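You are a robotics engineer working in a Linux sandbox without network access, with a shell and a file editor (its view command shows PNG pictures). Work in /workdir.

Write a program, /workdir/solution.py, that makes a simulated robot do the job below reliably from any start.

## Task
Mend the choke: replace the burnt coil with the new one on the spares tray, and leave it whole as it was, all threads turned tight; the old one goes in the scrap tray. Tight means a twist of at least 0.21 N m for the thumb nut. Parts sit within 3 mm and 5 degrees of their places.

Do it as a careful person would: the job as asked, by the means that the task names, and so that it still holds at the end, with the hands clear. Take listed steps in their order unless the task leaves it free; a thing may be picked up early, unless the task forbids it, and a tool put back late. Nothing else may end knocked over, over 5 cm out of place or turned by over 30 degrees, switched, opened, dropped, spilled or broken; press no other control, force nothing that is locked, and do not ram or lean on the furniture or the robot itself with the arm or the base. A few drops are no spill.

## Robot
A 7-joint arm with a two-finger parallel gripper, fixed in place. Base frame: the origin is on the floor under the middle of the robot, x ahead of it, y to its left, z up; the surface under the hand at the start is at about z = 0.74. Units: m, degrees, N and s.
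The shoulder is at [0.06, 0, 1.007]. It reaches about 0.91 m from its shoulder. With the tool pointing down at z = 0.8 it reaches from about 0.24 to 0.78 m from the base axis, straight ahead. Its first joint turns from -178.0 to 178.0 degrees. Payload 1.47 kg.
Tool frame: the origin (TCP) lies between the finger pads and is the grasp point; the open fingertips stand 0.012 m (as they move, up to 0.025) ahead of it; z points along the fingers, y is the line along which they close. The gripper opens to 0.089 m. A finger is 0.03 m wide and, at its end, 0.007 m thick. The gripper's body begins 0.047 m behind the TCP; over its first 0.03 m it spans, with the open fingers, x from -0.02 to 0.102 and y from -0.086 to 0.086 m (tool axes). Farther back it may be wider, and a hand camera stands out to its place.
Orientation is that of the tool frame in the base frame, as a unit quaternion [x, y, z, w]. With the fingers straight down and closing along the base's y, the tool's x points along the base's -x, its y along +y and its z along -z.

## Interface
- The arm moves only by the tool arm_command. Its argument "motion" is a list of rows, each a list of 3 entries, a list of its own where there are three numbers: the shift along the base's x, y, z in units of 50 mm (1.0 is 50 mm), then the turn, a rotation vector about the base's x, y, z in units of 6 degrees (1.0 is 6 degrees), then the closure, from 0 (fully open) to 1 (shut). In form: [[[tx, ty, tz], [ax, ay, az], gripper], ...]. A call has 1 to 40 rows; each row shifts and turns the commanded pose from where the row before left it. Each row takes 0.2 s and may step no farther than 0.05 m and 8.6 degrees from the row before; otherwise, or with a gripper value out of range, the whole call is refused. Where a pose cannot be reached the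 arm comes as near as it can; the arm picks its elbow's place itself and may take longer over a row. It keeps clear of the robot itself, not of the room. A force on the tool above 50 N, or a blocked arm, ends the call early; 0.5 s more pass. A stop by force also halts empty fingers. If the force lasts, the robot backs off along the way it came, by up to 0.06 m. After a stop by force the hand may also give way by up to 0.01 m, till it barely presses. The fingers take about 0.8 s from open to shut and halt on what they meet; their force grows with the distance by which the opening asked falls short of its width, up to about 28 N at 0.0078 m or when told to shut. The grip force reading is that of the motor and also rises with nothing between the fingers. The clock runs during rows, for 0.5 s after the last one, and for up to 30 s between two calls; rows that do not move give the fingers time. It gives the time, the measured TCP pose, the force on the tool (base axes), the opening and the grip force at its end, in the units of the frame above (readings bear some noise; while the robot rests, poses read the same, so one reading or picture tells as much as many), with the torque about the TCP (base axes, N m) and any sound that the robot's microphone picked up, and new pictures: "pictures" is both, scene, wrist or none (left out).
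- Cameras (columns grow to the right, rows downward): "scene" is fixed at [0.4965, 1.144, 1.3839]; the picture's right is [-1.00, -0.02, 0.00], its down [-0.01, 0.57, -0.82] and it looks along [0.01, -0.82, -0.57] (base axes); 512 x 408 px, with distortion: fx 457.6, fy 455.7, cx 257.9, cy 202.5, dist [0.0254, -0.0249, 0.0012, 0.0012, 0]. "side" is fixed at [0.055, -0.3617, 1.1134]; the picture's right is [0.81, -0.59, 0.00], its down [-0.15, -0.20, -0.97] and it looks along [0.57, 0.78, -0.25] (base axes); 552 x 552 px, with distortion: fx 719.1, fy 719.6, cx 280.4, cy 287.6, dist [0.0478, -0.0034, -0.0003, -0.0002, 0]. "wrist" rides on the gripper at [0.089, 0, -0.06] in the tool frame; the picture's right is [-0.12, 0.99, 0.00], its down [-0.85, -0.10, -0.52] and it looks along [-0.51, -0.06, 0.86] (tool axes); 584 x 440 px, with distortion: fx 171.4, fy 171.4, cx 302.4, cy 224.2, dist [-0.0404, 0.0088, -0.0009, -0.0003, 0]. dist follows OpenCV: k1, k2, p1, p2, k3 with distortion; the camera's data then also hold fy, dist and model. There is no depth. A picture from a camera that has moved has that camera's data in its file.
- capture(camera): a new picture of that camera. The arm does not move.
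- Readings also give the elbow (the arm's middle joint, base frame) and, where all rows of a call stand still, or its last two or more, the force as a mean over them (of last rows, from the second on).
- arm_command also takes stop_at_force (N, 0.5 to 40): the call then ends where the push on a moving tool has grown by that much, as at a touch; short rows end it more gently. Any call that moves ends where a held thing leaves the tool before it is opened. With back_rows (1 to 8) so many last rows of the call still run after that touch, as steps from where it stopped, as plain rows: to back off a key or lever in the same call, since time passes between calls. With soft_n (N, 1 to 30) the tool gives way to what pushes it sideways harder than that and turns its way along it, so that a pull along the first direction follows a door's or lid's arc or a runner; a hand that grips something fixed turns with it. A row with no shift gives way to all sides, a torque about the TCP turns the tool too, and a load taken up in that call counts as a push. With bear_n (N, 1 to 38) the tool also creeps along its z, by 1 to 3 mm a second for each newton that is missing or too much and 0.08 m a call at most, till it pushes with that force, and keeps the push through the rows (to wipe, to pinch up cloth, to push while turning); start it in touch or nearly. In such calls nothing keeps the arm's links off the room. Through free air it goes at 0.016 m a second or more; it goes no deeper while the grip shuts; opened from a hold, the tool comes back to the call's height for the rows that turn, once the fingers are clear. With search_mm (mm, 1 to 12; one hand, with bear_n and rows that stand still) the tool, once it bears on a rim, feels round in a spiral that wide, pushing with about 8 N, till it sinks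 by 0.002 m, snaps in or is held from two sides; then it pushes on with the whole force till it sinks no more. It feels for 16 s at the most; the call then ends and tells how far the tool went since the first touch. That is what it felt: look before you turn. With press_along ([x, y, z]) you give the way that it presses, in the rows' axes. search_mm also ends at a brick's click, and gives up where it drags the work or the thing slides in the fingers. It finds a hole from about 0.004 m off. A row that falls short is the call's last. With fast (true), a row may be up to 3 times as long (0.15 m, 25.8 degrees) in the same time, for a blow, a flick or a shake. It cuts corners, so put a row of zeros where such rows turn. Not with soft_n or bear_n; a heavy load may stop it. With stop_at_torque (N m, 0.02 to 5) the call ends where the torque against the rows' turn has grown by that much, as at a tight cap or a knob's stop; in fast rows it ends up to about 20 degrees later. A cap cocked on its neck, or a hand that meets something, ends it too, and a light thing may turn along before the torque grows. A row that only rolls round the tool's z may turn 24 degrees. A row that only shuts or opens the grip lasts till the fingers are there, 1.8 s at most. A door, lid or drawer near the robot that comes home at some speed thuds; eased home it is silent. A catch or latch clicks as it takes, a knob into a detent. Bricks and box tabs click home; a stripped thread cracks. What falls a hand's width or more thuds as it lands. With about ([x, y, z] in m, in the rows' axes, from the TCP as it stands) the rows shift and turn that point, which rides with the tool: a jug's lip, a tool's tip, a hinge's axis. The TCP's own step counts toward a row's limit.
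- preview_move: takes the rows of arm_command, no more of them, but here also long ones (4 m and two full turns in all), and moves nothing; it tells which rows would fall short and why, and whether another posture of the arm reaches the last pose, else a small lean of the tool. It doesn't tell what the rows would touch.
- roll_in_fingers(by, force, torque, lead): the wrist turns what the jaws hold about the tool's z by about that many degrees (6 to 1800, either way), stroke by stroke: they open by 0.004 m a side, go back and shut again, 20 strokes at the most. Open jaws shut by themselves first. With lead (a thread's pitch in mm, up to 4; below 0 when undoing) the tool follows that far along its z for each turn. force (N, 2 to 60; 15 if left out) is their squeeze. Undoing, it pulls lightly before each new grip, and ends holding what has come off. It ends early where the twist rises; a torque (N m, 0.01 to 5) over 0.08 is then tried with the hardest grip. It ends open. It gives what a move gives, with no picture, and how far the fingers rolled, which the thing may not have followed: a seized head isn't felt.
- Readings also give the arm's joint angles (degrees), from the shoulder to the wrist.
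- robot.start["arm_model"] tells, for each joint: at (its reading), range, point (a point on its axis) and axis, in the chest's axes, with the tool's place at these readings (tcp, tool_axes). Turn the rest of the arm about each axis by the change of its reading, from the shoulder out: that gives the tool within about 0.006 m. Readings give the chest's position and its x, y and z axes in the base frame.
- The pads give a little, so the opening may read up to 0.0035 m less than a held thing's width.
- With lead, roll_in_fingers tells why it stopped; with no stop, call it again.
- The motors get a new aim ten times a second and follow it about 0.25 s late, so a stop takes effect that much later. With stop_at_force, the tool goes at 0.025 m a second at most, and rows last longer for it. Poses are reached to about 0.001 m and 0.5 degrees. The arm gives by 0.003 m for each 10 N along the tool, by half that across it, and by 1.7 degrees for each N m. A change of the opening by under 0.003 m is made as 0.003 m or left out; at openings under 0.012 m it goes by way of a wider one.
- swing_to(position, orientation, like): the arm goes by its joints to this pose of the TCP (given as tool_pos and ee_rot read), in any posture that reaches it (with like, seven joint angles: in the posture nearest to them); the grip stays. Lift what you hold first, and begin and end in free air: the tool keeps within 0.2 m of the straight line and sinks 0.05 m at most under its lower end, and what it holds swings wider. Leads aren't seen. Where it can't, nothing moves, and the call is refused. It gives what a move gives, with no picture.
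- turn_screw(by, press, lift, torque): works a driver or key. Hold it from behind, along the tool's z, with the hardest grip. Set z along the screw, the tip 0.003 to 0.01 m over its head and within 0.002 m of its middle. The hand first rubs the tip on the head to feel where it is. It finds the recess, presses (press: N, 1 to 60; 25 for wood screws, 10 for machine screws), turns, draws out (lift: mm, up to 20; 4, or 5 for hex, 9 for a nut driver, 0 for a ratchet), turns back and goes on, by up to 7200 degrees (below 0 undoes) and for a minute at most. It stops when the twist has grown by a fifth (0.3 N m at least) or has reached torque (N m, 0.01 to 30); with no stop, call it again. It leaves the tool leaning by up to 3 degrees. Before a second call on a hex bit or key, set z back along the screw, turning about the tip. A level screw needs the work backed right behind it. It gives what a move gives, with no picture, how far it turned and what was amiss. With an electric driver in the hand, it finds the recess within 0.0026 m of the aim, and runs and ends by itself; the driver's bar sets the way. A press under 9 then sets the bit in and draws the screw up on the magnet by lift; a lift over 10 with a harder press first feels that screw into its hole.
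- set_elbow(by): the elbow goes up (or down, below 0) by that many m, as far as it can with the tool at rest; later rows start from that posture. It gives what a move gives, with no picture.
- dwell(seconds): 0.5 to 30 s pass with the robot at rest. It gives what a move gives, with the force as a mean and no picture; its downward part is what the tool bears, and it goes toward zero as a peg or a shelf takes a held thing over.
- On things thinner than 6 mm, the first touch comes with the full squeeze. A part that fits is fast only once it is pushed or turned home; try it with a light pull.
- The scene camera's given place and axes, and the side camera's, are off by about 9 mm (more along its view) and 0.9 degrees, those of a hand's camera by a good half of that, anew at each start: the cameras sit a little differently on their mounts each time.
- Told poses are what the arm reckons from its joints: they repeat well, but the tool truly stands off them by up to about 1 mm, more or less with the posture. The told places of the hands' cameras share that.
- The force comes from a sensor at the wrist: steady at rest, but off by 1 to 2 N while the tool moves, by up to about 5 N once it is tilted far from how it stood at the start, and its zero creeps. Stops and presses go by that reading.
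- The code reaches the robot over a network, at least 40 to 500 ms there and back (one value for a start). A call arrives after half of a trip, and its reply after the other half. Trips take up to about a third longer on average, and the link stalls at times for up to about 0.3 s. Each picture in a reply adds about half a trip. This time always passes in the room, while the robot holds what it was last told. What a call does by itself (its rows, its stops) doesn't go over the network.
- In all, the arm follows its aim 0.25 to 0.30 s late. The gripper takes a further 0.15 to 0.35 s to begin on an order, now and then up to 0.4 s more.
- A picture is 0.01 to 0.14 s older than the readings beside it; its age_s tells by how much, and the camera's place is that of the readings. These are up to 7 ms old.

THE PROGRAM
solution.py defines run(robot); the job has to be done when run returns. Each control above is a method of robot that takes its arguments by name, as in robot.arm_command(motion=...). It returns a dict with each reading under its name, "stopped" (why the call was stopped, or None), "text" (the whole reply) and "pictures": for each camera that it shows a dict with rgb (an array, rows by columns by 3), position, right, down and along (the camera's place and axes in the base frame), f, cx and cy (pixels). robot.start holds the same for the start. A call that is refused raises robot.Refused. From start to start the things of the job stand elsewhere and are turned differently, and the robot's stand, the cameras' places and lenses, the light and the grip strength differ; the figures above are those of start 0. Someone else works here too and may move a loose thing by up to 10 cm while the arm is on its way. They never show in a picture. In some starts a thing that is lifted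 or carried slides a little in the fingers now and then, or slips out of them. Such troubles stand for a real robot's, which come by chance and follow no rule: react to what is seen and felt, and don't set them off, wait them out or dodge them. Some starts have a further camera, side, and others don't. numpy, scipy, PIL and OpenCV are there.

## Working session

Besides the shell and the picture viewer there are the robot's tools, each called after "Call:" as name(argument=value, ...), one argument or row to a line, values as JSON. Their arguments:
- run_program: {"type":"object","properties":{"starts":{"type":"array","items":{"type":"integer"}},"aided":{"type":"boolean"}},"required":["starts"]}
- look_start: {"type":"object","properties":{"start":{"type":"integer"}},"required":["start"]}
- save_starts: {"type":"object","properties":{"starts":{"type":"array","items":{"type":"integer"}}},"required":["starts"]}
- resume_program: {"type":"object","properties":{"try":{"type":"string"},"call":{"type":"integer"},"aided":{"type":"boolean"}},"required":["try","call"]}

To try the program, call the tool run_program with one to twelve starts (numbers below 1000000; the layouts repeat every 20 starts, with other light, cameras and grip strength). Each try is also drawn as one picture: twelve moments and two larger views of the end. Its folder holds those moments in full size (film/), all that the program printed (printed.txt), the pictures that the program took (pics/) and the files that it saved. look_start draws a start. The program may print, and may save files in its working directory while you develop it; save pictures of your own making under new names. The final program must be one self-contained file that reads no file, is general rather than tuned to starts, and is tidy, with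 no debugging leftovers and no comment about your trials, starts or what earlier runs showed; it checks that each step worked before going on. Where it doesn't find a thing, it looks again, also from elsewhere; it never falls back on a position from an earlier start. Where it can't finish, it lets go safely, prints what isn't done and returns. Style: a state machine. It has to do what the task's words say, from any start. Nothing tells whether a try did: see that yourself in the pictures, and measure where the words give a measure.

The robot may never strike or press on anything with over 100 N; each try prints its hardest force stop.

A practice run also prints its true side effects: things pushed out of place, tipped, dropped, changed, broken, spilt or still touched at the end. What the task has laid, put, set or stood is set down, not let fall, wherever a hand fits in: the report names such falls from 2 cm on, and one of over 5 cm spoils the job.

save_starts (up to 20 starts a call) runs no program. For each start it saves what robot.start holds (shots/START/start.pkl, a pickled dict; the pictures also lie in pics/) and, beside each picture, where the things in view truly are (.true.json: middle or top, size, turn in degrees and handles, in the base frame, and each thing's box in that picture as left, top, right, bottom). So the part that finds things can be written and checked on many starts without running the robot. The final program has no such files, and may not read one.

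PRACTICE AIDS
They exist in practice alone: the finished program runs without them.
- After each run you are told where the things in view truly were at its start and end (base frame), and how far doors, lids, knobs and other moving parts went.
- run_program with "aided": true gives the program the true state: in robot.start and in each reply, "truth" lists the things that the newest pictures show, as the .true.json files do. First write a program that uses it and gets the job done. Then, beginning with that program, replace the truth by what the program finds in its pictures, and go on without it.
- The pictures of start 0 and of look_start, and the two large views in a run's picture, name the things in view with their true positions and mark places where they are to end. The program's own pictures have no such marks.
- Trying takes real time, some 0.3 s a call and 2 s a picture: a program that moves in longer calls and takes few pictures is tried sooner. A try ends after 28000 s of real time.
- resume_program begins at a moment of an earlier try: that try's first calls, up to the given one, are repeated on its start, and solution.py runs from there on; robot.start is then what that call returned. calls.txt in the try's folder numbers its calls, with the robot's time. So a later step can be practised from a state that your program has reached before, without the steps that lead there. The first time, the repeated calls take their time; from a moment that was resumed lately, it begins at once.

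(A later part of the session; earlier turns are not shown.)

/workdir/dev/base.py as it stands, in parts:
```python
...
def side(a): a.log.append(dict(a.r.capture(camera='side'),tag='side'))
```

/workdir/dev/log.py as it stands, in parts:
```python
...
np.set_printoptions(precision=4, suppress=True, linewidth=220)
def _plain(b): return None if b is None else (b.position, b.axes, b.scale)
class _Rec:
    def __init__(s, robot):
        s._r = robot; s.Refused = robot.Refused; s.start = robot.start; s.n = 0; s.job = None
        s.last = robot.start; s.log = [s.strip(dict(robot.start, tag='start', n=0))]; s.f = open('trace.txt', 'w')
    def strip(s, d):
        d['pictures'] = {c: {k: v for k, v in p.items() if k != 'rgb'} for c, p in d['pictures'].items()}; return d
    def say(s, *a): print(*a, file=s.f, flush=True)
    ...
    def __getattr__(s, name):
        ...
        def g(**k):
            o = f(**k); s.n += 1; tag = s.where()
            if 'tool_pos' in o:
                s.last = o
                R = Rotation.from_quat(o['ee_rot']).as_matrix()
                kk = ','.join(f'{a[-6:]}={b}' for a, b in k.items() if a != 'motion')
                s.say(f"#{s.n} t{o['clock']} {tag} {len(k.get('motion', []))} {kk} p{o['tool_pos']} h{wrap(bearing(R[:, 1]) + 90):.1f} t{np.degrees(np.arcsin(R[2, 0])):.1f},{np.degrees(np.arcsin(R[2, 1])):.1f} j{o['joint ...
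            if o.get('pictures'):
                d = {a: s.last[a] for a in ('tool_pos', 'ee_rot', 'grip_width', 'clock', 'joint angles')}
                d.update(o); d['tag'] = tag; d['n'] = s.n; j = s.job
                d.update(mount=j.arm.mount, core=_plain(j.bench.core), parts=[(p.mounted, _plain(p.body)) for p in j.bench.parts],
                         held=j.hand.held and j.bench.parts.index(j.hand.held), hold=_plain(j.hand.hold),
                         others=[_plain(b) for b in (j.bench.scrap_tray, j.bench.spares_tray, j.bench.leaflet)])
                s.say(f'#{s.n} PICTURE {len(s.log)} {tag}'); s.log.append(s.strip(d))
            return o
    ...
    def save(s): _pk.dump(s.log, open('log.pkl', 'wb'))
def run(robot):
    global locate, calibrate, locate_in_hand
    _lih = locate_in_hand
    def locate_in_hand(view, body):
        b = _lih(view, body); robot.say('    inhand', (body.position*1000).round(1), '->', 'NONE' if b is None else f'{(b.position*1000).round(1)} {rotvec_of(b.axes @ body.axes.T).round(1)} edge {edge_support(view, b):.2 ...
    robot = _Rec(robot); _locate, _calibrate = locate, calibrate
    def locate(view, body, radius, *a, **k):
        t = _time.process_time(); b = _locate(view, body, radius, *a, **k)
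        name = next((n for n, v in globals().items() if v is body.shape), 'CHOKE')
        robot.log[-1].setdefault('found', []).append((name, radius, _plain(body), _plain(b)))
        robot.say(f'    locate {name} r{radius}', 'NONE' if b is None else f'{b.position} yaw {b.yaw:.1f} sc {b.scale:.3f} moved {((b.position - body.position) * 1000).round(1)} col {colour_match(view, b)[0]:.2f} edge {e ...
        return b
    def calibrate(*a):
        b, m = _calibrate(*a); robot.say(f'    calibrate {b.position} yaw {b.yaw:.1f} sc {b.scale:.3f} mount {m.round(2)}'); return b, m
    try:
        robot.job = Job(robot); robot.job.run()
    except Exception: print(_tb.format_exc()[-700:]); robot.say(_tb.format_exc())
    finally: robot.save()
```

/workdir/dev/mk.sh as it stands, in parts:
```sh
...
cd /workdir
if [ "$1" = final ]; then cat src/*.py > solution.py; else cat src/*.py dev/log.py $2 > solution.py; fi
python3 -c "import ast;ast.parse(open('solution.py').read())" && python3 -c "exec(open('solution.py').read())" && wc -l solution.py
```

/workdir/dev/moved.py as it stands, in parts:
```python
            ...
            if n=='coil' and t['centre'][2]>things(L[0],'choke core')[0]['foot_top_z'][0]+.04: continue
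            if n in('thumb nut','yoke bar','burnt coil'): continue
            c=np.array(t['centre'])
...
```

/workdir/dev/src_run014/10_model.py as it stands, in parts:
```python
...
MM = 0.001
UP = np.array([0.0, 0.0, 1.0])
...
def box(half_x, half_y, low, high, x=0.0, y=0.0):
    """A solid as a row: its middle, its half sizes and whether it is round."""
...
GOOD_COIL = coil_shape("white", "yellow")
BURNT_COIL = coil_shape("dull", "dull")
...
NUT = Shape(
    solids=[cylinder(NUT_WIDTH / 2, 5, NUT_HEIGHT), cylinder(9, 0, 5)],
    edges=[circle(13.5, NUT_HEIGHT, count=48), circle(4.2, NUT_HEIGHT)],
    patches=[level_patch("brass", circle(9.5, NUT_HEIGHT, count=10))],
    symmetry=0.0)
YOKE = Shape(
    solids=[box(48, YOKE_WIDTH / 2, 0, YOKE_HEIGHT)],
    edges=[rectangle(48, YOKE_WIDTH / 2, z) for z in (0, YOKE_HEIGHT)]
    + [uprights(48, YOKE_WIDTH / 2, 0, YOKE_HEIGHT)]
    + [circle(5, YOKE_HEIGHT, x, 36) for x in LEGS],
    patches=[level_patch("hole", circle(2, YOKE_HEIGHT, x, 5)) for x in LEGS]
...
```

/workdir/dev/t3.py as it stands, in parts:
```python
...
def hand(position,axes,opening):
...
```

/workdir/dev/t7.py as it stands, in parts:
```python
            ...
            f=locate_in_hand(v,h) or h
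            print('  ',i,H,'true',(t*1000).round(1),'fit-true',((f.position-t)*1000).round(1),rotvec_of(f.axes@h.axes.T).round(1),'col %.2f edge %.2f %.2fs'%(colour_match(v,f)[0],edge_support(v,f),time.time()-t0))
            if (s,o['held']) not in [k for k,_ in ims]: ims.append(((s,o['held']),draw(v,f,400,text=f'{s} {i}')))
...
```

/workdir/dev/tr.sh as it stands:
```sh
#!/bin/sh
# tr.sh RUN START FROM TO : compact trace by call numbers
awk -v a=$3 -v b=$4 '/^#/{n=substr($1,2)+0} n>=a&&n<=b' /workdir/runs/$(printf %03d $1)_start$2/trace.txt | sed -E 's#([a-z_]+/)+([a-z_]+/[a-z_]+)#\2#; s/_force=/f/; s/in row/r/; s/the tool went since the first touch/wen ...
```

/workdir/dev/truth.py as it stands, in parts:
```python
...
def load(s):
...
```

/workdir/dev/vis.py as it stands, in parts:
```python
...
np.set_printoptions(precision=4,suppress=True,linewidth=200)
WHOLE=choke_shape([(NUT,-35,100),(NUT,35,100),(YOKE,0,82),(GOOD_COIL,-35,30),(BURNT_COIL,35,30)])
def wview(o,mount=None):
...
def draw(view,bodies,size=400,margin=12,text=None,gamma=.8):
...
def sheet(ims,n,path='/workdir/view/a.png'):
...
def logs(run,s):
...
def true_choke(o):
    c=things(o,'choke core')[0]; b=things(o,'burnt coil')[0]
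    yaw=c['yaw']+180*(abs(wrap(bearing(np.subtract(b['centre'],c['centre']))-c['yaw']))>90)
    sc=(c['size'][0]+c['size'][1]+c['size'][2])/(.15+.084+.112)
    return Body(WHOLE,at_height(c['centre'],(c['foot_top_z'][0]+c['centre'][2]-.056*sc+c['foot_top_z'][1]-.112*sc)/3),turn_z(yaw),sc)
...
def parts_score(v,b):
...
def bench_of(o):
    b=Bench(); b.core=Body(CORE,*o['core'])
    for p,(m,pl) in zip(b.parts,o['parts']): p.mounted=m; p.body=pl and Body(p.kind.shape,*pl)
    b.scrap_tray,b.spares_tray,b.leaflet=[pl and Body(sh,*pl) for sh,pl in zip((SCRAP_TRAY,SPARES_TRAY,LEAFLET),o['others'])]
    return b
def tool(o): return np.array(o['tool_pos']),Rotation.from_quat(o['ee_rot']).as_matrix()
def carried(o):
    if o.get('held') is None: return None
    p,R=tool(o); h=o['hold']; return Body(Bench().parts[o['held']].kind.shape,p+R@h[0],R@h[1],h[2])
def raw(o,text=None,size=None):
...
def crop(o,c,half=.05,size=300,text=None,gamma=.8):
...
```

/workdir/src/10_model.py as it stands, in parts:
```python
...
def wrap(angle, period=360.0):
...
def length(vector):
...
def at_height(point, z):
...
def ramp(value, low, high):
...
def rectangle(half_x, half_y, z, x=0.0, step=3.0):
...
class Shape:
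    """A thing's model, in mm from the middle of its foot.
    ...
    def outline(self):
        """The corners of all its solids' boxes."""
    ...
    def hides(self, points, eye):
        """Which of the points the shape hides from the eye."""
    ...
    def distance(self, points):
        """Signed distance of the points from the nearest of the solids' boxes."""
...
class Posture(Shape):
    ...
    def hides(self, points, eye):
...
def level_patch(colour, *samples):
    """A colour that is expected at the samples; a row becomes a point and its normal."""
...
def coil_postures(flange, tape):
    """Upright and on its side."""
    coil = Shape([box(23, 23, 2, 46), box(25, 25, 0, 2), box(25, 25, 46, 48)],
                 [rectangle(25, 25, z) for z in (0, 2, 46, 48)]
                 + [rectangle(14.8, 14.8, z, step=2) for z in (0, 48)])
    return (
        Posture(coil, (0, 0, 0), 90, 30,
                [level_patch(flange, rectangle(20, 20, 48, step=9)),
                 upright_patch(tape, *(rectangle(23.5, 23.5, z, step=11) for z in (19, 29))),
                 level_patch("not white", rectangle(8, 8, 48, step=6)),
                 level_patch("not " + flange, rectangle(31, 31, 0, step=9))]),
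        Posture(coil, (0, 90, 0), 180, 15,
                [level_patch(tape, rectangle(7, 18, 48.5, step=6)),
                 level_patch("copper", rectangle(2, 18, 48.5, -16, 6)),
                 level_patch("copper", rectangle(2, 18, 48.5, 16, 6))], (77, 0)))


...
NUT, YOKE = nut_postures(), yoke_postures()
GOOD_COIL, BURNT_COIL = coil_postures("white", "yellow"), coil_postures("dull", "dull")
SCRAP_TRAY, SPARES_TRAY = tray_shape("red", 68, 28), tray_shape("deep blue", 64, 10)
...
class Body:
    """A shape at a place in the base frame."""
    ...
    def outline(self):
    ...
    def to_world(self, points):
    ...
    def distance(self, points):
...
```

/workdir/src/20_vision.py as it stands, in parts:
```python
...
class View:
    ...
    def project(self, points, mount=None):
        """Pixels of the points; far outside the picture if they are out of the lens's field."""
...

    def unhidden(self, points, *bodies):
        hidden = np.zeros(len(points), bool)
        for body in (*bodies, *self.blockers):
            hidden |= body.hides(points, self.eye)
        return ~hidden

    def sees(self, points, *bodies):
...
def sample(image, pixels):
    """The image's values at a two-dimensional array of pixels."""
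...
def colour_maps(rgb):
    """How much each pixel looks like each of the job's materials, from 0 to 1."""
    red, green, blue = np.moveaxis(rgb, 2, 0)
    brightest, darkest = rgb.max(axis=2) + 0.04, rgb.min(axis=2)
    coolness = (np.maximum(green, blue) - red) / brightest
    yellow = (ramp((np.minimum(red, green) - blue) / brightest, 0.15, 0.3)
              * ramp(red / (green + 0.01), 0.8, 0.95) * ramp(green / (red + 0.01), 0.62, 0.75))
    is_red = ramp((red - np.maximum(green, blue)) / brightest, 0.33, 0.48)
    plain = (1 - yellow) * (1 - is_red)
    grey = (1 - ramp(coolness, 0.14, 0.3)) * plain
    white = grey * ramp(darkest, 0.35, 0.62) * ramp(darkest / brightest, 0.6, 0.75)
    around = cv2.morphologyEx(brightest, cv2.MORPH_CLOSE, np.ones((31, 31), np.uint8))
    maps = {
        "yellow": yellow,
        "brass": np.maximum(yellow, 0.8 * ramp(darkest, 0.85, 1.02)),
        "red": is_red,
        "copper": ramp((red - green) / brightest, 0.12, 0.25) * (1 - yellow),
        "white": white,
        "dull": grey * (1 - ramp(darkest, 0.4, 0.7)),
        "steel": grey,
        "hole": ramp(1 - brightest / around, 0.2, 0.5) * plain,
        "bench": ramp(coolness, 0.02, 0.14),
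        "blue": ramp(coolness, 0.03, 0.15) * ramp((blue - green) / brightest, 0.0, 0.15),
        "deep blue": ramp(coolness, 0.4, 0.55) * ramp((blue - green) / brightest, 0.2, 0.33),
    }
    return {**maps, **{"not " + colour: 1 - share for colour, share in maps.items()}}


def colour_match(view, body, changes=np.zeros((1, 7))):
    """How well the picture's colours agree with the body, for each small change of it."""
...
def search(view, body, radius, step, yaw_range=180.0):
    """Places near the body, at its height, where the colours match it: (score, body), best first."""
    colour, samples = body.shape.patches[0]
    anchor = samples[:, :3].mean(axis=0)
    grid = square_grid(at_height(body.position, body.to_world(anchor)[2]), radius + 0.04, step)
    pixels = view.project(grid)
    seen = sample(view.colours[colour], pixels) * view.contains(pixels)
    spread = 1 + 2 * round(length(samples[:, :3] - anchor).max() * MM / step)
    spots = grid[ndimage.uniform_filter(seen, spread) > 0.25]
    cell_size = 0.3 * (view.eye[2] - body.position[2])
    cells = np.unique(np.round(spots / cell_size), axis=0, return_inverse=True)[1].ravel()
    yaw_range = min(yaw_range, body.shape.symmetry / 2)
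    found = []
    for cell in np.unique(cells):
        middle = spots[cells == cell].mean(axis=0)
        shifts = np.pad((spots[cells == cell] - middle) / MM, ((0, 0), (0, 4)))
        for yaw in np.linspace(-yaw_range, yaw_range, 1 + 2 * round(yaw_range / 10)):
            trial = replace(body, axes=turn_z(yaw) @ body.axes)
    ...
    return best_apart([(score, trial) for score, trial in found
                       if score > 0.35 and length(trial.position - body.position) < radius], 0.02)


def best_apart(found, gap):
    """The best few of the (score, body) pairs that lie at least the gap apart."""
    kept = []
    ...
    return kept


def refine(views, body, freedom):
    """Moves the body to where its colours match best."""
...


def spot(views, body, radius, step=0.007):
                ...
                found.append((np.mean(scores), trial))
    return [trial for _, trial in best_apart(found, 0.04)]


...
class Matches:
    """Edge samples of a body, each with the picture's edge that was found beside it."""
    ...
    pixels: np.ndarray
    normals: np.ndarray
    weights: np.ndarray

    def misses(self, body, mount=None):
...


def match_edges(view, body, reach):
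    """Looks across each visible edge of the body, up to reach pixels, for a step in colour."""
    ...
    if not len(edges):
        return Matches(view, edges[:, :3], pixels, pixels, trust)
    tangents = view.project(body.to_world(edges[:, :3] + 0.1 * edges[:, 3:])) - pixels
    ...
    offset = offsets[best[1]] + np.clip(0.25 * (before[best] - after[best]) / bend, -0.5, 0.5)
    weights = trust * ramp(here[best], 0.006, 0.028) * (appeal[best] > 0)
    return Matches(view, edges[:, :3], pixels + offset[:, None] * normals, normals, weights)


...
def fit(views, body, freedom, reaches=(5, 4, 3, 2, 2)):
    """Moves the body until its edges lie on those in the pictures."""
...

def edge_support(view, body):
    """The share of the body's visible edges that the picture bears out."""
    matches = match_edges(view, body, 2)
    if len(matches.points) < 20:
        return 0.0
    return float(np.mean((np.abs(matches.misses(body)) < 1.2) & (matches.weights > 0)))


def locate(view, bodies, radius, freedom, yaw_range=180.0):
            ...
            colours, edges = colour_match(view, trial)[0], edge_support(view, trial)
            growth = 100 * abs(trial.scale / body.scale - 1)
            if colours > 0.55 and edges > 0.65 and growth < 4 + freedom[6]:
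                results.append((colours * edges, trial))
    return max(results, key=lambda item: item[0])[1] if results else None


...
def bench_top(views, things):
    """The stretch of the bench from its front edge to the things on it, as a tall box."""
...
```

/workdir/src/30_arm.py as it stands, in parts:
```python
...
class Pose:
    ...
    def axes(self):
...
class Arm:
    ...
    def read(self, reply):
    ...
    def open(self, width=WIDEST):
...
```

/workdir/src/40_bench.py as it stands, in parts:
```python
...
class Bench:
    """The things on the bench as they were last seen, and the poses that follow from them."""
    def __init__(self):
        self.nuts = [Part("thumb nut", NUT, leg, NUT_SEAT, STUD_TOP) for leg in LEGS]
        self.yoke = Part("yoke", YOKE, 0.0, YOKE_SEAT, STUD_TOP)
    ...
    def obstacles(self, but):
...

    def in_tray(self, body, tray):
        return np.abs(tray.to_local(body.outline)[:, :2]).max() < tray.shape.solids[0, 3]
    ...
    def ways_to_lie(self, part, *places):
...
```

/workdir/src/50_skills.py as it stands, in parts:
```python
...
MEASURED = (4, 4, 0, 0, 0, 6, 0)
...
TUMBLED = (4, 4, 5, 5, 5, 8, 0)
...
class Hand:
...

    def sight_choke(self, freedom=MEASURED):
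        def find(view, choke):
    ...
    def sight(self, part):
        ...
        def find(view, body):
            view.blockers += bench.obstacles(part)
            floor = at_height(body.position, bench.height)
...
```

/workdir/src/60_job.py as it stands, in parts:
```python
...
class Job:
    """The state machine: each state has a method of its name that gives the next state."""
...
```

```bash
cd /workdir && dev/tr.sh 14 10 300 440 | grep -B9 -A1 "free_hand" | head -14
python3 - <<'E'
p='dev/log.py'; s=open(p).read()
s=s.replace("def _plain(b): return None if b is None else (b.position, b.axes, b.scale)","""def _plain(b): return None if b is None else (b.position, b.axes, b.scale)
def _name(b):
    if b is None: return None
    for n in ('NUT', 'YOKE', 'GOOD_COIL', 'BURNT_COIL'):
        if b.shape in globals()[n]: return f'{n}[{globals()[n].index(b.shape)}]'
    return 'CHOKE'""")
s=s.replace("hold=_plain(j.hand.hold),","hold=_plain(j.hand.hold), holdname=_name(j.hand.hold), names=[_name(p.body) for p in j.bench.parts],")
a=s.index("    global locate"); b=s.index("    def calibrate")
s=s[:a]+'''    global locate, calibrate, print
    robot = _Rec(_wrap(robot)); _locate, _calibrate, _print = locate, calibrate, __builtins__['print'] if isinstance(__builtins__, dict) else __builtins__.print
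    def print(*a): robot.say('!!', *a); _QUIET and 'Not done' not in a[0] and 'mended' not in a[0] or _print(robot.n, *a)
    def locate(view, bodies, radius, *a, **k):
        t = _time.process_time(); b = _locate(view, bodies, radius, *a, **k); body = bodies[0]
        robot.log[-1].setdefault('found', []).append(([(_name(x), _plain(x)) for x in bodies], radius, a, _name(b), _plain(b)))
        robot.say(f'    locate {_name(b or body)} r{radius}', 'NONE' if b is None else f'{b.position} yaw {b.yaw:.1f} sc {b.scale:.3f} moved {((b.position - body.position) * 1000).round(1)} col {colour_match(view, b)[0]:.2f} edge {edge_support(view, b):.2f}', f'{_time.process_time() - t:.1f}s')
        return b
'''+s[b:]
s=s.replace("def run(robot):","_QUIET = False\ndef _wrap(robot): return robot\ndef run(robot):").replace("except Exception: print(_tb","except Exception: _print(_tb").replace("robot.job = Job(robot);","robot.job = robot._r.job = Job(robot) if hasattr(robot._r, 'job') else None; robot.job = robot.job or Job(robot);")
s=s.replace("robot.job = robot._r.job = Job(robot) if hasattr(robot._r, 'job') else None; robot.job = robot.job or Job(robot);","robot.job = _JOB[0] = Job(robot);").replace("_QUIET = False","_QUIET = False; _JOB = [None]")
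open(p,'w').write(s)
p='dev/vis.py'; s=open(p).read()
s=s.replace("[(NUT,-35,100),(NUT,35,100),(YOKE,0,82),(GOOD_COIL,-35,30),(BURNT_COIL,35,30)]","[(NUT[0],-35,100),(NUT[0],35,100),(YOKE[0],0,82),(GOOD_COIL[0],-35,30),(BURNT_COIL[0],35,30)]")
s=s.replace("    for p,(m,pl) in zip(b.parts,o['parts']): p.mounted=m; p.body=pl and Body(p.kind.shape,*pl)","    for p,(m,pl),n in zip(b.parts,o['parts'],o.get('names',[None]*6)): p.mounted=m; p.body=pl and Body(eval(n) if n else p.postures[0],*pl)")
s=s.replace("Body(Bench().parts[o['held']].kind.shape,","Body(eval(o['holdname']) if 'holdname' in o else Bench().parts[o['held']].postures[0],")
s=s.replace("o['parts'],o.get","o['parts'],o.get")
open(p,'w').write(s)
E
cat > dev/t9.py <<'E'
# wide search with all postures on logged pictures of loose parts
import sys; sys.path.insert(0,'dev')
from vis import *
N={'thumb nut':(0,1),'yoke bar':(2,),'burnt coil':(3,),'coil':(4,)}
ims=[]; stat={}
for run,s in [(13,0),(13,7)]+[(14,s) for s in (1,2,3,4,5,6,8,9,10,11,12)]:
    L=logs(run,s)
    for i,o in enumerate(L):
        if 'core' not in o or o['others'][2] is None or o['held'] is not None or not ('sight/' in o['tag'] or 'grasp/look' in o['tag'] or 'coil/look_over' in o['tag']): continue
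        B=bench_of(o); p,R=tool(o)
        for t in o['truth']:
            if t['name'] not in N or 'centre' not in t or t['centre'][2]>B.height+.04 or length((t['centre']-p)[:2])>.13: continue
            part=min((B.parts[k] for k in N[t['name']]),key=lambda q:length(q.body.position-t['centre']))
            v=wview(o); v.blockers+=B.obstacles(part); t0=time.time()
            near='grasp/look' in o['tag']
            b=locate(v,B.ways_to_lie(part,at_height(t['centre'],B.height)+(.004,.003,0)),.015 if near else .3,TUMBLED)
            k=None if b is None else part.postures.index(b.shape); want=int(t['tilt']>45)
            e=None if b is None else (b.outline.max(0)+b.outline.min(0))/2-t['centre']
            ok=k==want and length(e)<.012
            stat.setdefault((t['name'],near,want),[]).append((ok,time.time()-t0,*(np.abs(e)*1000 if ok and run>13 else (0,0,0))))
            if not ok:
                print(run,s,i,t['name'],near,k,want,None if e is None else (e*1000).round(),b and '%.2f %.2f'%(colour_match(v,b)[0],edge_support(v,b)))
                ims.append(draw(v,b,240,text=f'{run}/{s}/{i}') if b else crop(o,t['centre'],.06,240,f'{run}/{s}/{i} none'))
for k,v in sorted(stat.items()): v=np.array(v); print(k,len(v),int(v[:,0].sum()),v[:,1:].max(0).round(1))
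if ims: sheet(ims[:24],6)
E
time python3 dev/t9.py
```

```text
#380 t754.5 go_over/travel 2  p[.3942,.2264,.905] h28.5 t-.1,-.1 j-14 F[-.8,-.3,.3] M-.01 w.05 g0 
#381 t758.6 approach/move 18 f6 p[.3936,.2263,.8182] h28.5 t-.1,-.0 j-11 F[-.3,-.6,.3] M-.01 w.05 g0 
#382 PICTURE 39 grasp/look
    locate NUT r.008 [.415  .2376 .7392] yaw 73.4 sc 1.024 moved [-.9 -.2  . ] col 1.00 edge 1.00 .0s
#383 t761.9 approach/move 12 f6 p[.4152,.2369,.7674] h28.5 t.0,.0 j-23 F[-.8,-.4,.4] M-.02 w.05 g0 
#384 t762.7 approach/move 1 f6 p[.416,.238,.7685] h28.5 t.0,.0 j-23 F[-.6,-.2,.2] M-.01 w.05 g0 
#385 t763.5 approach/move 1 f6 p[.4145,.2374,.7684] h28.5 t.0,.0 j-22 F[-.6,-.5,.3] M-.01 w.05 g0 
#386 t764.6 tare/rest 3  p[.4144,.2375,.7684] h28.5 t.0,.0 j-22 F[-.5,-.5,.3] M-.02 w.05 g0 
#387 t766.0 shut/open 1  p[.4143,.2374,.768] h28.4 t.1,.3 j-22 F[-.4,-.3,.2] M-.02 w.0 g23 
#388 t767.4 free_hand/open 1  p[.4143,.2374,.768] h28.4 t.1,.3 j-22 F[-.3,-.3,.4] M-.02 w.02 g0 
#389 t768.9 go_over/travel 5  p[.4146,.2376,.9043] h28.3 t.4,.1 j-8 F[-.5,-.4,.6] M-.02 w.02 g0 
13 0 16 burnt coil False 0 0 [-244.  -30.   -0.] 0.92 0.69
13 0 22 thumb nut False 1 0 [-74. -25.   9.] 0.89 0.88
13 0 23 thumb nut False 0 0 [   0. -185.   -1.] 1.00 1.00
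13 7 19 coil False 0 0 [ 1. 12.  6.] 0.85 0.89
13 7 20 coil True 0 0 [ 0. 12.  4.] 0.85 0.84
13 7 27 thumb nut False 1 0 [-86. -84.   2.] 0.99 1.00
14 1 18 yoke bar False 0 0 [ 239. -101.   -1.] 0.65 0.76
14 1 20 burnt coil False None 0 None None
14 2 18 yoke bar False None 0 None None
14 2 21 thumb nut False 0 0 [-69. -50.   3.] 0.99 1.00
14 3 16 burnt coil False 0 0 [-27. 221.  -1.] 0.61 0.84
14 3 18 yoke bar False None 0 None None
14 3 20 thumb nut False 0 0 [  -2. -100.   -0.] 1.00 1.00
14 3 21 thumb nut True None 0 None None
14 5 17 burnt coil False 0 0 [-260.   18.    2.] 0.91 0.79
14 5 21 thumb nut False 0 0 [-139.  179.    1.] 1.00 0.86
14 5 21 burnt coil False 0 0 [-248.   38.   -1.] 0.92 0.70
14 5 24 thumb nut False 0 0 [-137.  176.    4.] 0.99 0.98
14 5 24 burnt coil False 0 0 [-249.   36.    8.] 0.92 0.79
14 5 25 thumb nut False 0 0 [-139.  178.    1.] 1.00 0.95
14 5 25 burnt coil False 0 0 [-246.   25.    2.] 0.92 0.76
14 5 32 yoke bar False 0 0 [-266. -127.   -3.] 0.82 0.66
14 6 16 burnt coil False 0 0 [-227.  132.  -13.] 0.62 0.85
14 6 24 yoke bar False 0 0 [  48. -115.    1.] 0.94 0.69
14 9 16 burnt coil False 0 0 [-280.  -22.   -7.] 0.71 0.75
14 10 18 yoke bar False 1 0 [ 266. -112.    2.] 0.93 0.81
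14 10 28 yoke bar False None 0 None None
14 12 27 burnt coil False 1 0 [ 13. -16.   0.] 0.74 0.65
('burnt coil', False, 0) 20 10 [4.8 6.3 1.9 7.1]
('burnt coil', True, 0) 2 2 [0.7 1.3 1.7 2. ]
('coil', False, 0) 27 26 [2.4 2.6 3.1 4. ]
('coil', False, 1) 7 7 [1.7 0.9 0.3 3.4]
('coil', True, 0) 25 24 [0.3 3.3 1.8 3.4]
('thumb nut', False, 0) 59 51 [2.  1.3 1.6 3.6]
('thumb nut', True, 0) 46 45 [0.4 4.5 4.4 3.6]
('yoke bar', False, 0) 19 12 [4.3 1.4 1.9 4.8]
('yoke bar', True, 0) 15 15 [0.7 1.2 2.  4.3]
real	4m42.460s
user	4m41.481s
sys	0m0.294s
```

View /workdir/view/a.png

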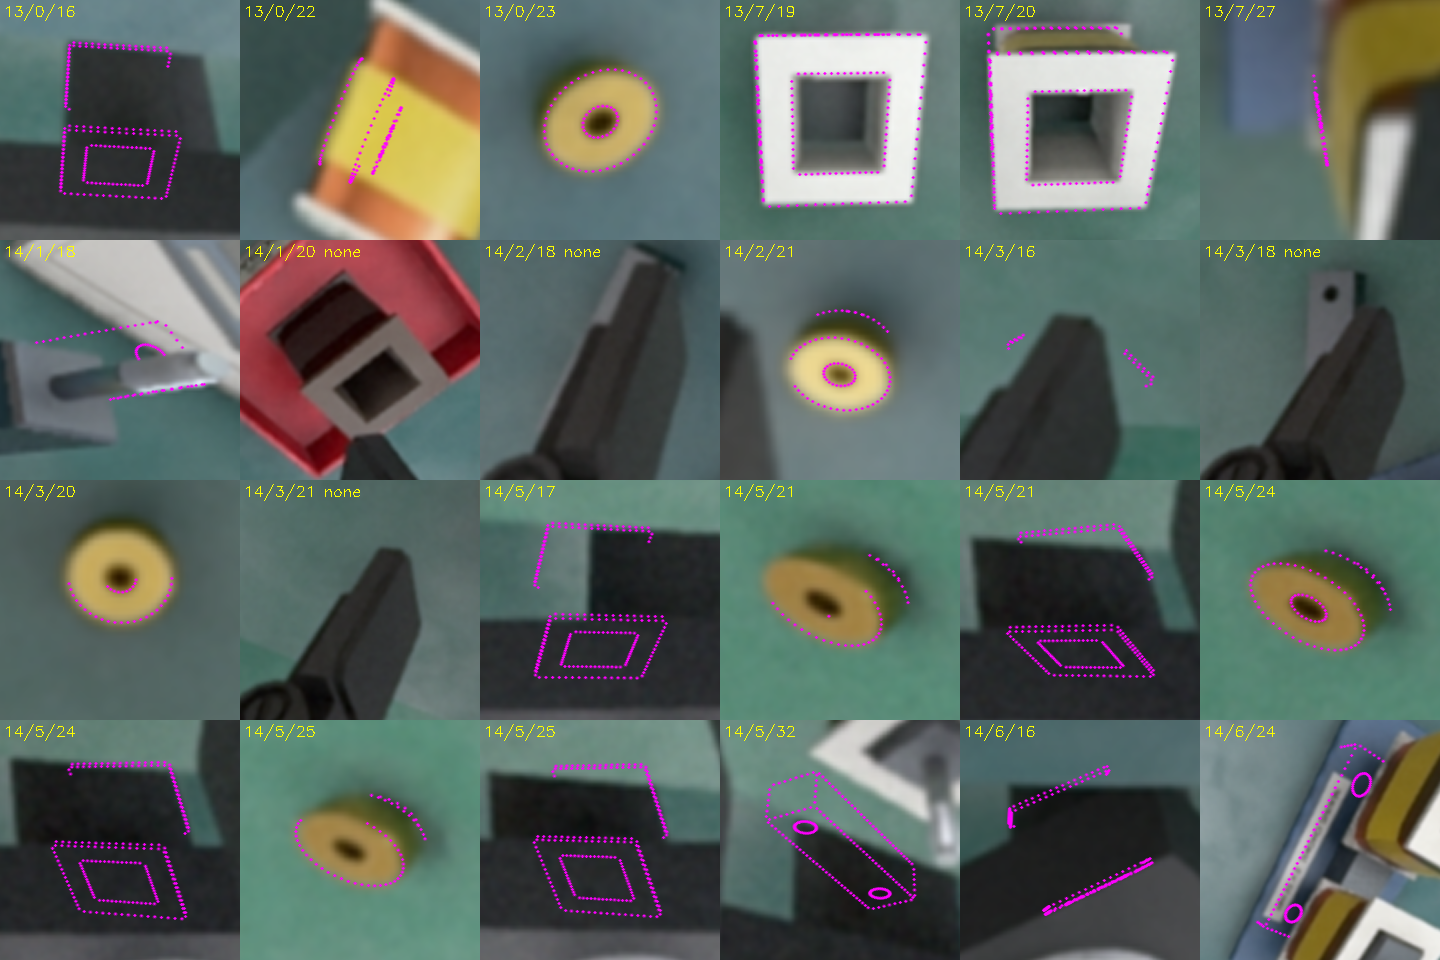

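```bash
cd /workdir && python3 - <<'E'
p='src/20_vision.py'; s=open(p).read()
s=s.replace('''    def unhidden(self''','''    def is_free(self, feet):
        """Whether a part could stand at these places without being inside a blocker."""
        room = [body.distance(feet + 0.009 * UP) for body in self.blockers]
        return np.min(room + [np.ones(feet.shape[:-1])], axis=0) > 0

    def unhidden(self''')
s=s.replace('''    spots = grid[ndimage.uniform_filter(seen, spread) > 0.25]
''','''    spots = grid[ndimage.uniform_filter(seen, spread) > 0.25]
    spots = spots[view.is_free(spots - anchor[2] * body.scale * MM * UP)]
''')
s=s.replace('''    """The share of the body's visible edges that the picture bears out."""
    matches = match_edges(view, body, 2)
    if len(matches.points) < 20:
        return 0.0
    return float(np.mean((np.abs(matches.misses(body)) < 1.2) & (matches.weights > 0)))
''','''    """The share of the body's visible edges that the picture bears out; most have to be visible."""
    matches = match_edges(view, body, 2)
    facing = ~body.hides(body.to_world(body.shape.edges[:, :3]), view.eye)
    borne_out = (np.abs(matches.misses(body)) < 1.2) * ramp(matches.contrasts, *CONTRAST)
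    return borne_out.sum() / max(len(borne_out), 0.7 * facing.sum())
''')
s=s.replace('''    normals: np.ndarray
    weights''','''    normals: np.ndarray
    contrasts: np.ndarray
    weights''').replace('pixels, pixels, trust)','pixels, pixels, trust, trust)')
s=s.replace('''    weights = trust * ramp(here[best], 0.006, 0.028) * (appeal[best] > 0)
    return Matches(view, edges[:, :3], pixels + offset[:, None] * normals, normals, weights)''','''    contrasts = here[best] * (appeal[best] > 0)
    return Matches(view, edges[:, :3], pixels + offset[:, None] * normals, normals,
                   contrasts, trust * ramp(contrasts, 0.006, 0.028))''')
s=s.replace('def edge_support','CONTRAST = [0.006, 0.0061]\n\n\ndef edge_support')
s=s.replace("and growth < 4 + freedom[6]:","and growth < 4 + freedom[6] and view.is_free(trial.position):")
open(p,'w').write(s)
p='src/40_bench.py'; s=open(p).read()
s=s.replace('''    def in_tray(''','''    def blockers(self, but):
        """The obstacles, and a slab that rules out what lies before the bench's front edge."""
        brink = Shape([box(400, 1000, 0, 12, x=self.top.shape.solids[0, 3] + 400)])
        return self.obstacles(but) + [replace(self.top, shape=brink)]

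    def in_tray(''')
open(p,'w').write(s)
p='src/50_skills.py'; s=open(p).read().replace('view.blockers += bench.obstacles(part)','view.blockers += bench.blockers(part)'); open(p,'w').write(s)
p='dev/vis.py'; s=open(p).read()
s+='''
def top_of(L):
    o=next(o for o in L if 'others' in o and o['others'][2] is not None and 'sweep' not in o['tag']); b=bench_of(o)
    return bench_top([wview(x,o['mount']) for x in L if 'sweep' in x['tag']],[b.core,b.scrap_tray,b.spares_tray,b.leaflet])
def pmap(f,items):
    import multiprocessing as mp
    cv2.setNumThreads(1)
    with mp.Pool(2) as P: return P.map(f,items,1)
'''
s='import os; os.environ["OMP_NUM_THREADS"]=os.environ["OPENBLAS_NUM_THREADS"]="1"\n'+s
open(p,'w').write(s)
E
cat > dev/t9.py <<'E'
# all candidates of a wide search, labelled true/false
import sys; sys.path.insert(0,'dev')
from vis import *
import sol
N={'thumb nut':(0,1),'yoke bar':(2,),'burnt coil':(3,),'coil':(4,)}
CS=[(.006,.0061),(.006,.015),(.008,.025),(.01,.04)]
def sup(v,b):
    r=[]
    for c in CS: sol.CONTRAST[:]=c; r.append(edge_support(v,b))
    return r
def job(a):
    run,s=a; L=logs(run,s); top=top_of(L); out=[]; cnt={}
    for i,o in enumerate(L):
        if 'core' not in o or o['others'][2] is None or o['held'] is not None: continue
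        B=bench_of(o); B.top=top; p,R=tool(o)
        if 'sight_choke' in o['tag']:
            v=wview(o); b=fit([v],B.choke,MEASURED); out.append((run,s,i,'choke',0,True,colour_match(v,b)[0],sup(v,b),None)); continue
        for t in o['truth']:
            if t['name'] not in N or 'centre' not in t or t['centre'][2]>B.height+.04 or length((t['centre']-p)[:2])>.1: continue
            part=min((B.parts[k] for k in N[t['name']] if B.parts[k].body),key=lambda q:length(q.body.position-t['centre']))
            v=wview(o); v.blockers+=B.blockers(part); near='grasp/look' in o['tag']
            cnt[t['name'],near]=cnt.get((t['name'],near),0)+1
            if cnt[t['name'],near]>2 and t['tilt']<45: continue
            for body in B.ways_to_lie(part,at_height(t['centre'],B.height)+(.004,.003,0)):
                for _,m in search(v,body,.015 if near else .3,.003):
                    b=fit([v],refine([v],m,TUMBLED),TUMBLED); k=part.postures.index(b.shape)
                    if not v.is_free(b.position): continue
                    e=length((b.outline.max(0)+b.outline.min(0))/2-t['centre'])
                    out.append((run,s,i,t['name'],k,True if k==int(t['tilt']>45) and e<.008 else None if e<.04 else False,colour_match(v,b)[0],sup(v,b),(b.position,b.axes,b.scale)))
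    return out
R=sum(pmap(job,[(13,0)]+[(14,s) for s in (1,2,3,4,5,6,8,9,10,11,12)]),[])
pickle.dump(R,open('dev/t9.pkl','wb'))
np.set_printoptions(precision=2)
for key in sorted({(r[3],r[4]) for r in R}):
    for lab in (True,None,False):
        X=np.array([[r[6]]+r[7] for r in R if (r[3],r[4])==key and r[5] is lab and (lab or r[6]>.55)])
        if len(X): print(key,lab,len(X),np.percentile(X,10,axis=0) if lab else X.max(0),np.median(X,0))
E
time python3 dev/t9.py
```

```text
('burnt coil', 0) True 2 [0.85 0.97 0.97 0.97 0.97] [0.85 0.98 0.98 0.98 0.98]
('burnt coil', 0) None 3 [0.72 0.73 0.53 0.46 0.42] [0.7  0.61 0.52 0.44 0.4 ]
('burnt coil', 0) False 43 [0.97 0.87 0.81 0.81 0.81] [0.78 0.47 0.31 0.24 0.19]
('burnt coil', 1) None 41 [0.95 0.73 0.63 0.56 0.5 ] [0.83 0.49 0.4  0.33 0.27]
('burnt coil', 1) False 2 [0.84 0.51 0.43 0.39 0.34] [0.81 0.48 0.4  0.35 0.31]
('choke', 0) True 109 [0.77 0.8  0.8  0.79 0.77] [0.82 0.89 0.88 0.88 0.85]
('coil', 0) True 36 [0.81 0.88 0.88 0.88 0.88] [0.85 0.95 0.95 0.95 0.95]
('coil', 0) None 12 [0.7  0.61 0.53 0.46 0.4 ] [0.66 0.51 0.39 0.33 0.3 ]
('coil', 0) False 18 [0.72 0.55 0.5  0.46 0.44] [0.64 0.39 0.25 0.19 0.16]
('coil', 1) True 6 [0.96 0.78 0.76 0.74 0.72] [0.99 0.83 0.83 0.82 0.81]
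('coil', 1) None 3 [0.78 0.72 0.68 0.66 0.61] [0.72 0.54 0.47 0.44 0.43]
('coil', 1) False 7 [0.74 0.66 0.6  0.53 0.48] [0.57 0.4  0.31 0.29 0.28]
('thumb nut', 0) True 41 [1.   0.95 0.95 0.95 0.95] [1. 1. 1. 1. 1.]
('thumb nut', 0) False 10 [1. 1. 1. 1. 1.] [1.   0.53 0.44 0.4  0.39]
('thumb nut', 1) None 42 [1.   0.75 0.74 0.67 0.65] [0.97 0.61 0.57 0.53 0.51]
('thumb nut', 1) False 38 [1.   0.74 0.7  0.63 0.59] [0.83 0.48 0.42 0.36 0.31]
('thumb nut', 2) None 40 [1.   0.85 0.8  0.76 0.75] [1.   0.67 0.66 0.66 0.66]
('thumb nut', 2) False 5 [1.   0.51 0.43 0.39 0.36] [1.   0.35 0.32 0.3  0.28]
('yoke bar', 0) True 23 [0.96 0.89 0.89 0.88 0.88] [1.   0.94 0.94 0.94 0.93]
('yoke bar', 0) False 15 [0.97 0.79 0.68 0.61 0.55] [0.72 0.48 0.42 0.32 0.27]
('yoke bar', 1) None 12 [0.71 0.87 0.83 0.8  0.78] [0.67 0.44 0.31 0.22 0.17]
('yoke bar', 1) False 24 [1.   0.62 0.6  0.56 0.51] [0.7  0.2  0.15 0.12 0.1 ]
real	1m24.653s
user	2m36.458s
sys	0m1.111s
```

```bash
cd /workdir && cat > dev/t9b.py <<'E'
import sys; sys.path.insert(0,'dev')
from vis import *
R=pickle.load(open('dev/t9.pkl','rb')); S={'thumb nut':NUT,'yoke bar':YOKE,'burnt coil':BURNT_COIL,'coil':GOOD_COIL}
ims=[]
def top(name,k,lab,n): return sorted([r for r in R if r[3]==name and r[4]==k and r[5] is lab and r[6]>.55],key=lambda r:-r[7][2])[:n]
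for r in top('burnt coil',0,False,2)+top('burnt coil',1,None,2)+top('burnt coil',0,None,1)+top('thumb nut',0,False,1)+top('thumb nut',2,None,1)+top('thumb nut',1,False,1)+top('yoke bar',0,False,1)+top('yoke bar',1,None,1)+top('coil',1,True,2):
    o=logs(*r[:2])[r[2]]; b=Body(S[r[3]][r[4]],*r[8]); ims.append(draw(wview(o),b,240,text='%d/%d/%d %.2f'%(*r[:3],r[7][2])))
for s in (1,3,5,6,8,9):
    L=logs(14,s); o=[o for o in L if o['tag']=='scrap_burnt_coil/look_over/look'][-1]; B=bench_of(o); v=wview(o); v.blockers+=B.obstacles(B.burnt)
    b=fit([v],B.burnt.body,LEVEL); print(s,parts_score(v,b),'%.2f'%edge_support(v,b),len(search(v,replace(b,position=at_height(b.position,B.height)),.05,.003)))
    ims.append(draw(v,b,240,text=str(s)))
sheet(ims,6)
E
python3 dev/t9b.py
```

```text
1 dull:1.00 dull:- not white:1.00 not dull:1.00 0.97 4
3 dull:1.00 dull:1.00 not white:1.00 not dull:0.99 1.00 3
5 dull:1.00 dull:1.00 not white:1.00 not dull:0.73 1.00 2
6 dull:1.00 dull:1.00 not white:1.00 not dull:0.93 0.93 2
8 dull:1.00 dull:- not white:1.00 not dull:0.98 0.98 2
9 dull:1.00 dull:- not white:1.00 not dull:1.00 0.93 4
```

View /workdir/view/a.png

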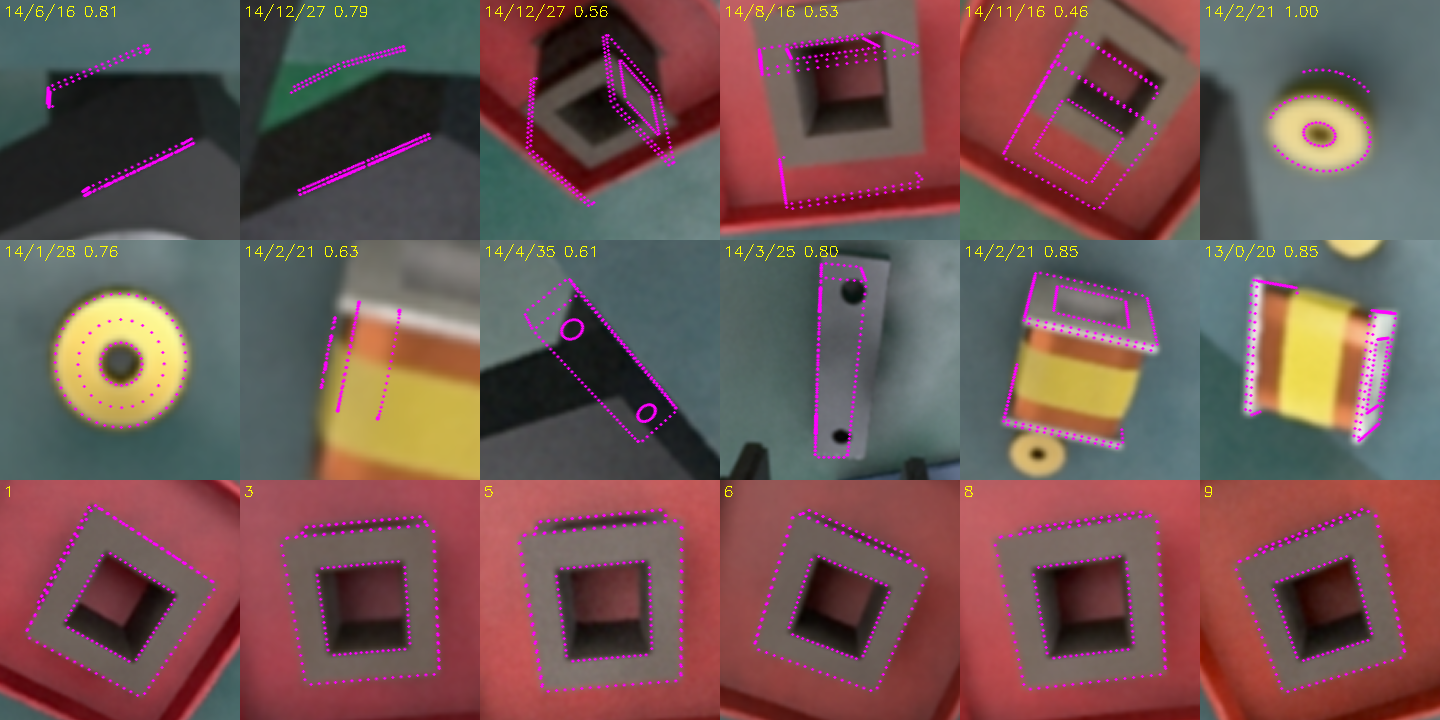

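```bash
cd /workdir && python3 - <<'E'
import sys; sys.path.insert(0,'dev')
from vis import *
np.set_printoptions(precision=2)
for s in (1,2,3,4,5,6,8,9,10,11,12):
    L=logs(14,s); k=[i for i,o in enumerate(L) if o['tag']=='scrap_burnt_coil/look_over/look'][-1]; o=L[k]; B=bench_of(o); v=wview(o)
    b=fit([v],B.burnt.body,LEVEL); top=[];side=[];ben=[]
    for o in L[k:]:
        v=wview(o); v.blockers+=[B.choke]+([carried(o)] if o['held'] is not None else [])
        for j,acc in ((0,top),(1,side)):
            w=b.to_world(b.shape.patches[j][1][:,:3]); w=w[v.sees(w,b)]
            if len(w)>5: acc.append(np.median(sample(v.rgb,v.project(w)[None])[0],0))
    top=np.array(top); side=np.array(side)
    print(s,len(top),np.median(top,0),np.percentile(top.max(1),[0,100]),'side',np.median(side,0),np.percentile(side.max(1),[0,80]))
E
```

```text
1 14 [0.36 0.32 0.3 ] [0.29 0.45] side [0.12 0.07 0.07] [0.09 0.15]
2 3 [0.5  0.44 0.41] [0.4  0.59] side [0.22 0.14 0.13] [0.21 0.24]
3 10 [0.49 0.43 0.43] [0.4  0.54] side [0.18 0.08 0.08] [0.12 0.19]
4 11 [0.34 0.31 0.28] [0.32 0.41] side [0.17 0.09 0.08] [0.08 0.19]
5 17 [0.43 0.38 0.35] [0.39 0.56] side [0.14 0.1  0.1 ] [0.11 0.2 ]
6 12 [0.46 0.41 0.41] [0.39 0.75] side [0.15 0.08 0.08] [0.11 0.18]
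8 10 [0.66 0.63 0.63] [0.45 0.89] side [0.17 0.1  0.1 ] [0.15 0.22]
9 9 [0.58 0.59 0.61] [0.4  0.81] side [0.2  0.1  0.08] [0.1  0.24]
10 19 [0.36 0.31 0.29] [0.32 0.41] side [0.18 0.09 0.09] [0.12 0.22]
11 14 [0.46 0.38 0.32] [0.41 0.5 ] side [0.17 0.1  0.08] [0.14 0.19]
12 10 [0.42 0.37 0.34] [0.32 0.48] side [0.12 0.07 0.06] [0.1  0.18]
```

```bash
cd /workdir && python3 - <<'E'
p='src/20_vision.py'; s=open(p).read()
s=s.replace('''        "steel": grey,''','''        "ashen": grey * ramp(brightest, 0.22, 0.34) * (1 - ramp(darkest, 0.55, 0.85)),
        "steel": grey,''')
s=s.replace('CONTRAST = [0.006, 0.0061]\n\n\n','').replace('*CONTRAST','0.007, 0.02')
a=s.index('def best_apart'); b=s.index('def refine')
s=s[:a]+'''def best_apart(found, gap, count):
    """The best of the (score, body) pairs that differ by the gap, or much in their yaws."""
    def differ(one, other):
        turned = wrap(one.yaw - other.yaw, one.shape.symmetry or 1)
        return length(one.position - other.position) > gap or abs(turned) > 25

    kept = []
    for score, body in sorted(found, key=lambda item: -item[0]):
        if len(kept) < count and all(differ(body, other) for _, other in kept):
            kept.append((score, body))
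    return kept


'''+s[b:]
s=s.replace("< radius], 0.02)","< radius], 0.02, 8)").replace("best_apart(found, 0.04)","best_apart(found, 0.04, 1)")
s=s.replace('''            growth = 100 * abs(trial.scale / body.scale - 1)
            if colours > 0.55 and edges > 0.65 and growth < 4 + freedom[6] and view.is_free(trial.position):
''','''            plausible = (100 * abs(trial.scale / body.scale - 1) < 4 + freedom[6]
                         and abs(trial.position[2] - body.position[2]) < 0.025 and trial.axes[2, 2] > 0.85
                         and view.is_free(at_height(trial.position, body.position[2])))
            if plausible and colours > 0.55 and edges > 0.65:
''')
open(p,'w').write(s)
p='src/10_model.py'; s=open(p).read()
s=s.replace('coil_postures("dull", "dull")','coil_postures("ashen", "dull")').replace('level_patch("not white", rectangle(8, 8, 48','level_patch("not " + flange, rectangle(8, 8, 48')
open(p,'w').write(s)
p='dev/t9.py'; s=open(p).read()
s=s.replace("CS=[(.006,.0061),(.006,.015),(.008,.025),(.01,.04)]","CS=[0]").replace("sol.CONTRAST[:]=c; ","").replace("if not v.is_free(b.position): continue","if not v.is_free(at_height(b.position,B.height)) or abs(b.position[2]-B.height)>.025 or b.axes[2,2]<.85: continue")
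open(p,'w').write(s)
E
time python3 dev/t9.py; cat dev/t4.py | head -40; ls shots | wc -l
```

```text
('burnt coil', 0) True 20 [0.72 0.89] [0.83 0.97]
('burnt coil', 0) None 10 [0.73 0.43] [0.66 0.27]
('burnt coil', 0) False 55 [0.75 0.66] [0.62 0.21]
('burnt coil', 1) None 100 [0.95 0.59] [0.82 0.32]
('burnt coil', 1) False 3 [0.85 0.41] [0.84 0.37]
('choke', 0) True 109 [0.76 0.8 ] [0.82 0.88]
('coil', 0) True 62 [0.78 0.61] [0.84 0.94]
('coil', 0) None 33 [0.82 0.49] [0.66 0.32]
('coil', 0) False 52 [0.72 0.48] [0.62 0.19]
('coil', 1) True 16 [0.43 0.69] [0.96 0.81]
('coil', 1) None 8 [0.89 0.8 ] [0.86 0.61]
('coil', 1) False 19 [0.74 0.59] [0.57 0.29]
('thumb nut', 0) True 41 [1.   0.95] [1. 1.]
('thumb nut', 0) False 7 [1.   0.52] [1.   0.39]
('thumb nut', 1) None 220 [1.   0.79] [0.93 0.51]
('thumb nut', 1) False 78 [1.   0.71] [0.99 0.47]
('thumb nut', 2) None 40 [1.   0.77] [1.   0.66]
('thumb nut', 2) False 5 [1.   0.41] [1.   0.31]
('yoke bar', 0) True 26 [0.96 0.88] [1.   0.94]
('yoke bar', 0) False 21 [0.98 0.54] [0.65 0.21]
('yoke bar', 1) None 28 [0.69 0.81] [0.64 0.17]
('yoke bar', 1) False 60 [1.   0.88] [0.71 0.11]
from vis import *
cal=pickle.load(open('cal12.pkl','rb')); ims=[]
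for s in S12:
    L=logs(12,s); p,ax,sc,m=cal[s]; V=[wview(o,m) for o in L[1:4]]; C=Body(WHOLE,p,ax,sc)
    B=[spot(V[:3],Body(sh,p),.6,st)[0] for sh,st in ((LEAFLET,.012),(SCRAP_TRAY,.007),(SPARES_TRAY,.007))]
    t=time.time(); b=bench_top(V,B+[C]); print(s,b.yaw,b.shape.solids[0,3:5],time.time()-t)
    b.shape.edges=rectangle(*b.shape.solids[0,3:5],0,step=8); ims.append(draw(V[1],b,360))
sheet(ims,4)
20
real	1m35.850s
user	2m58.229s
sys	0m1.049s
```

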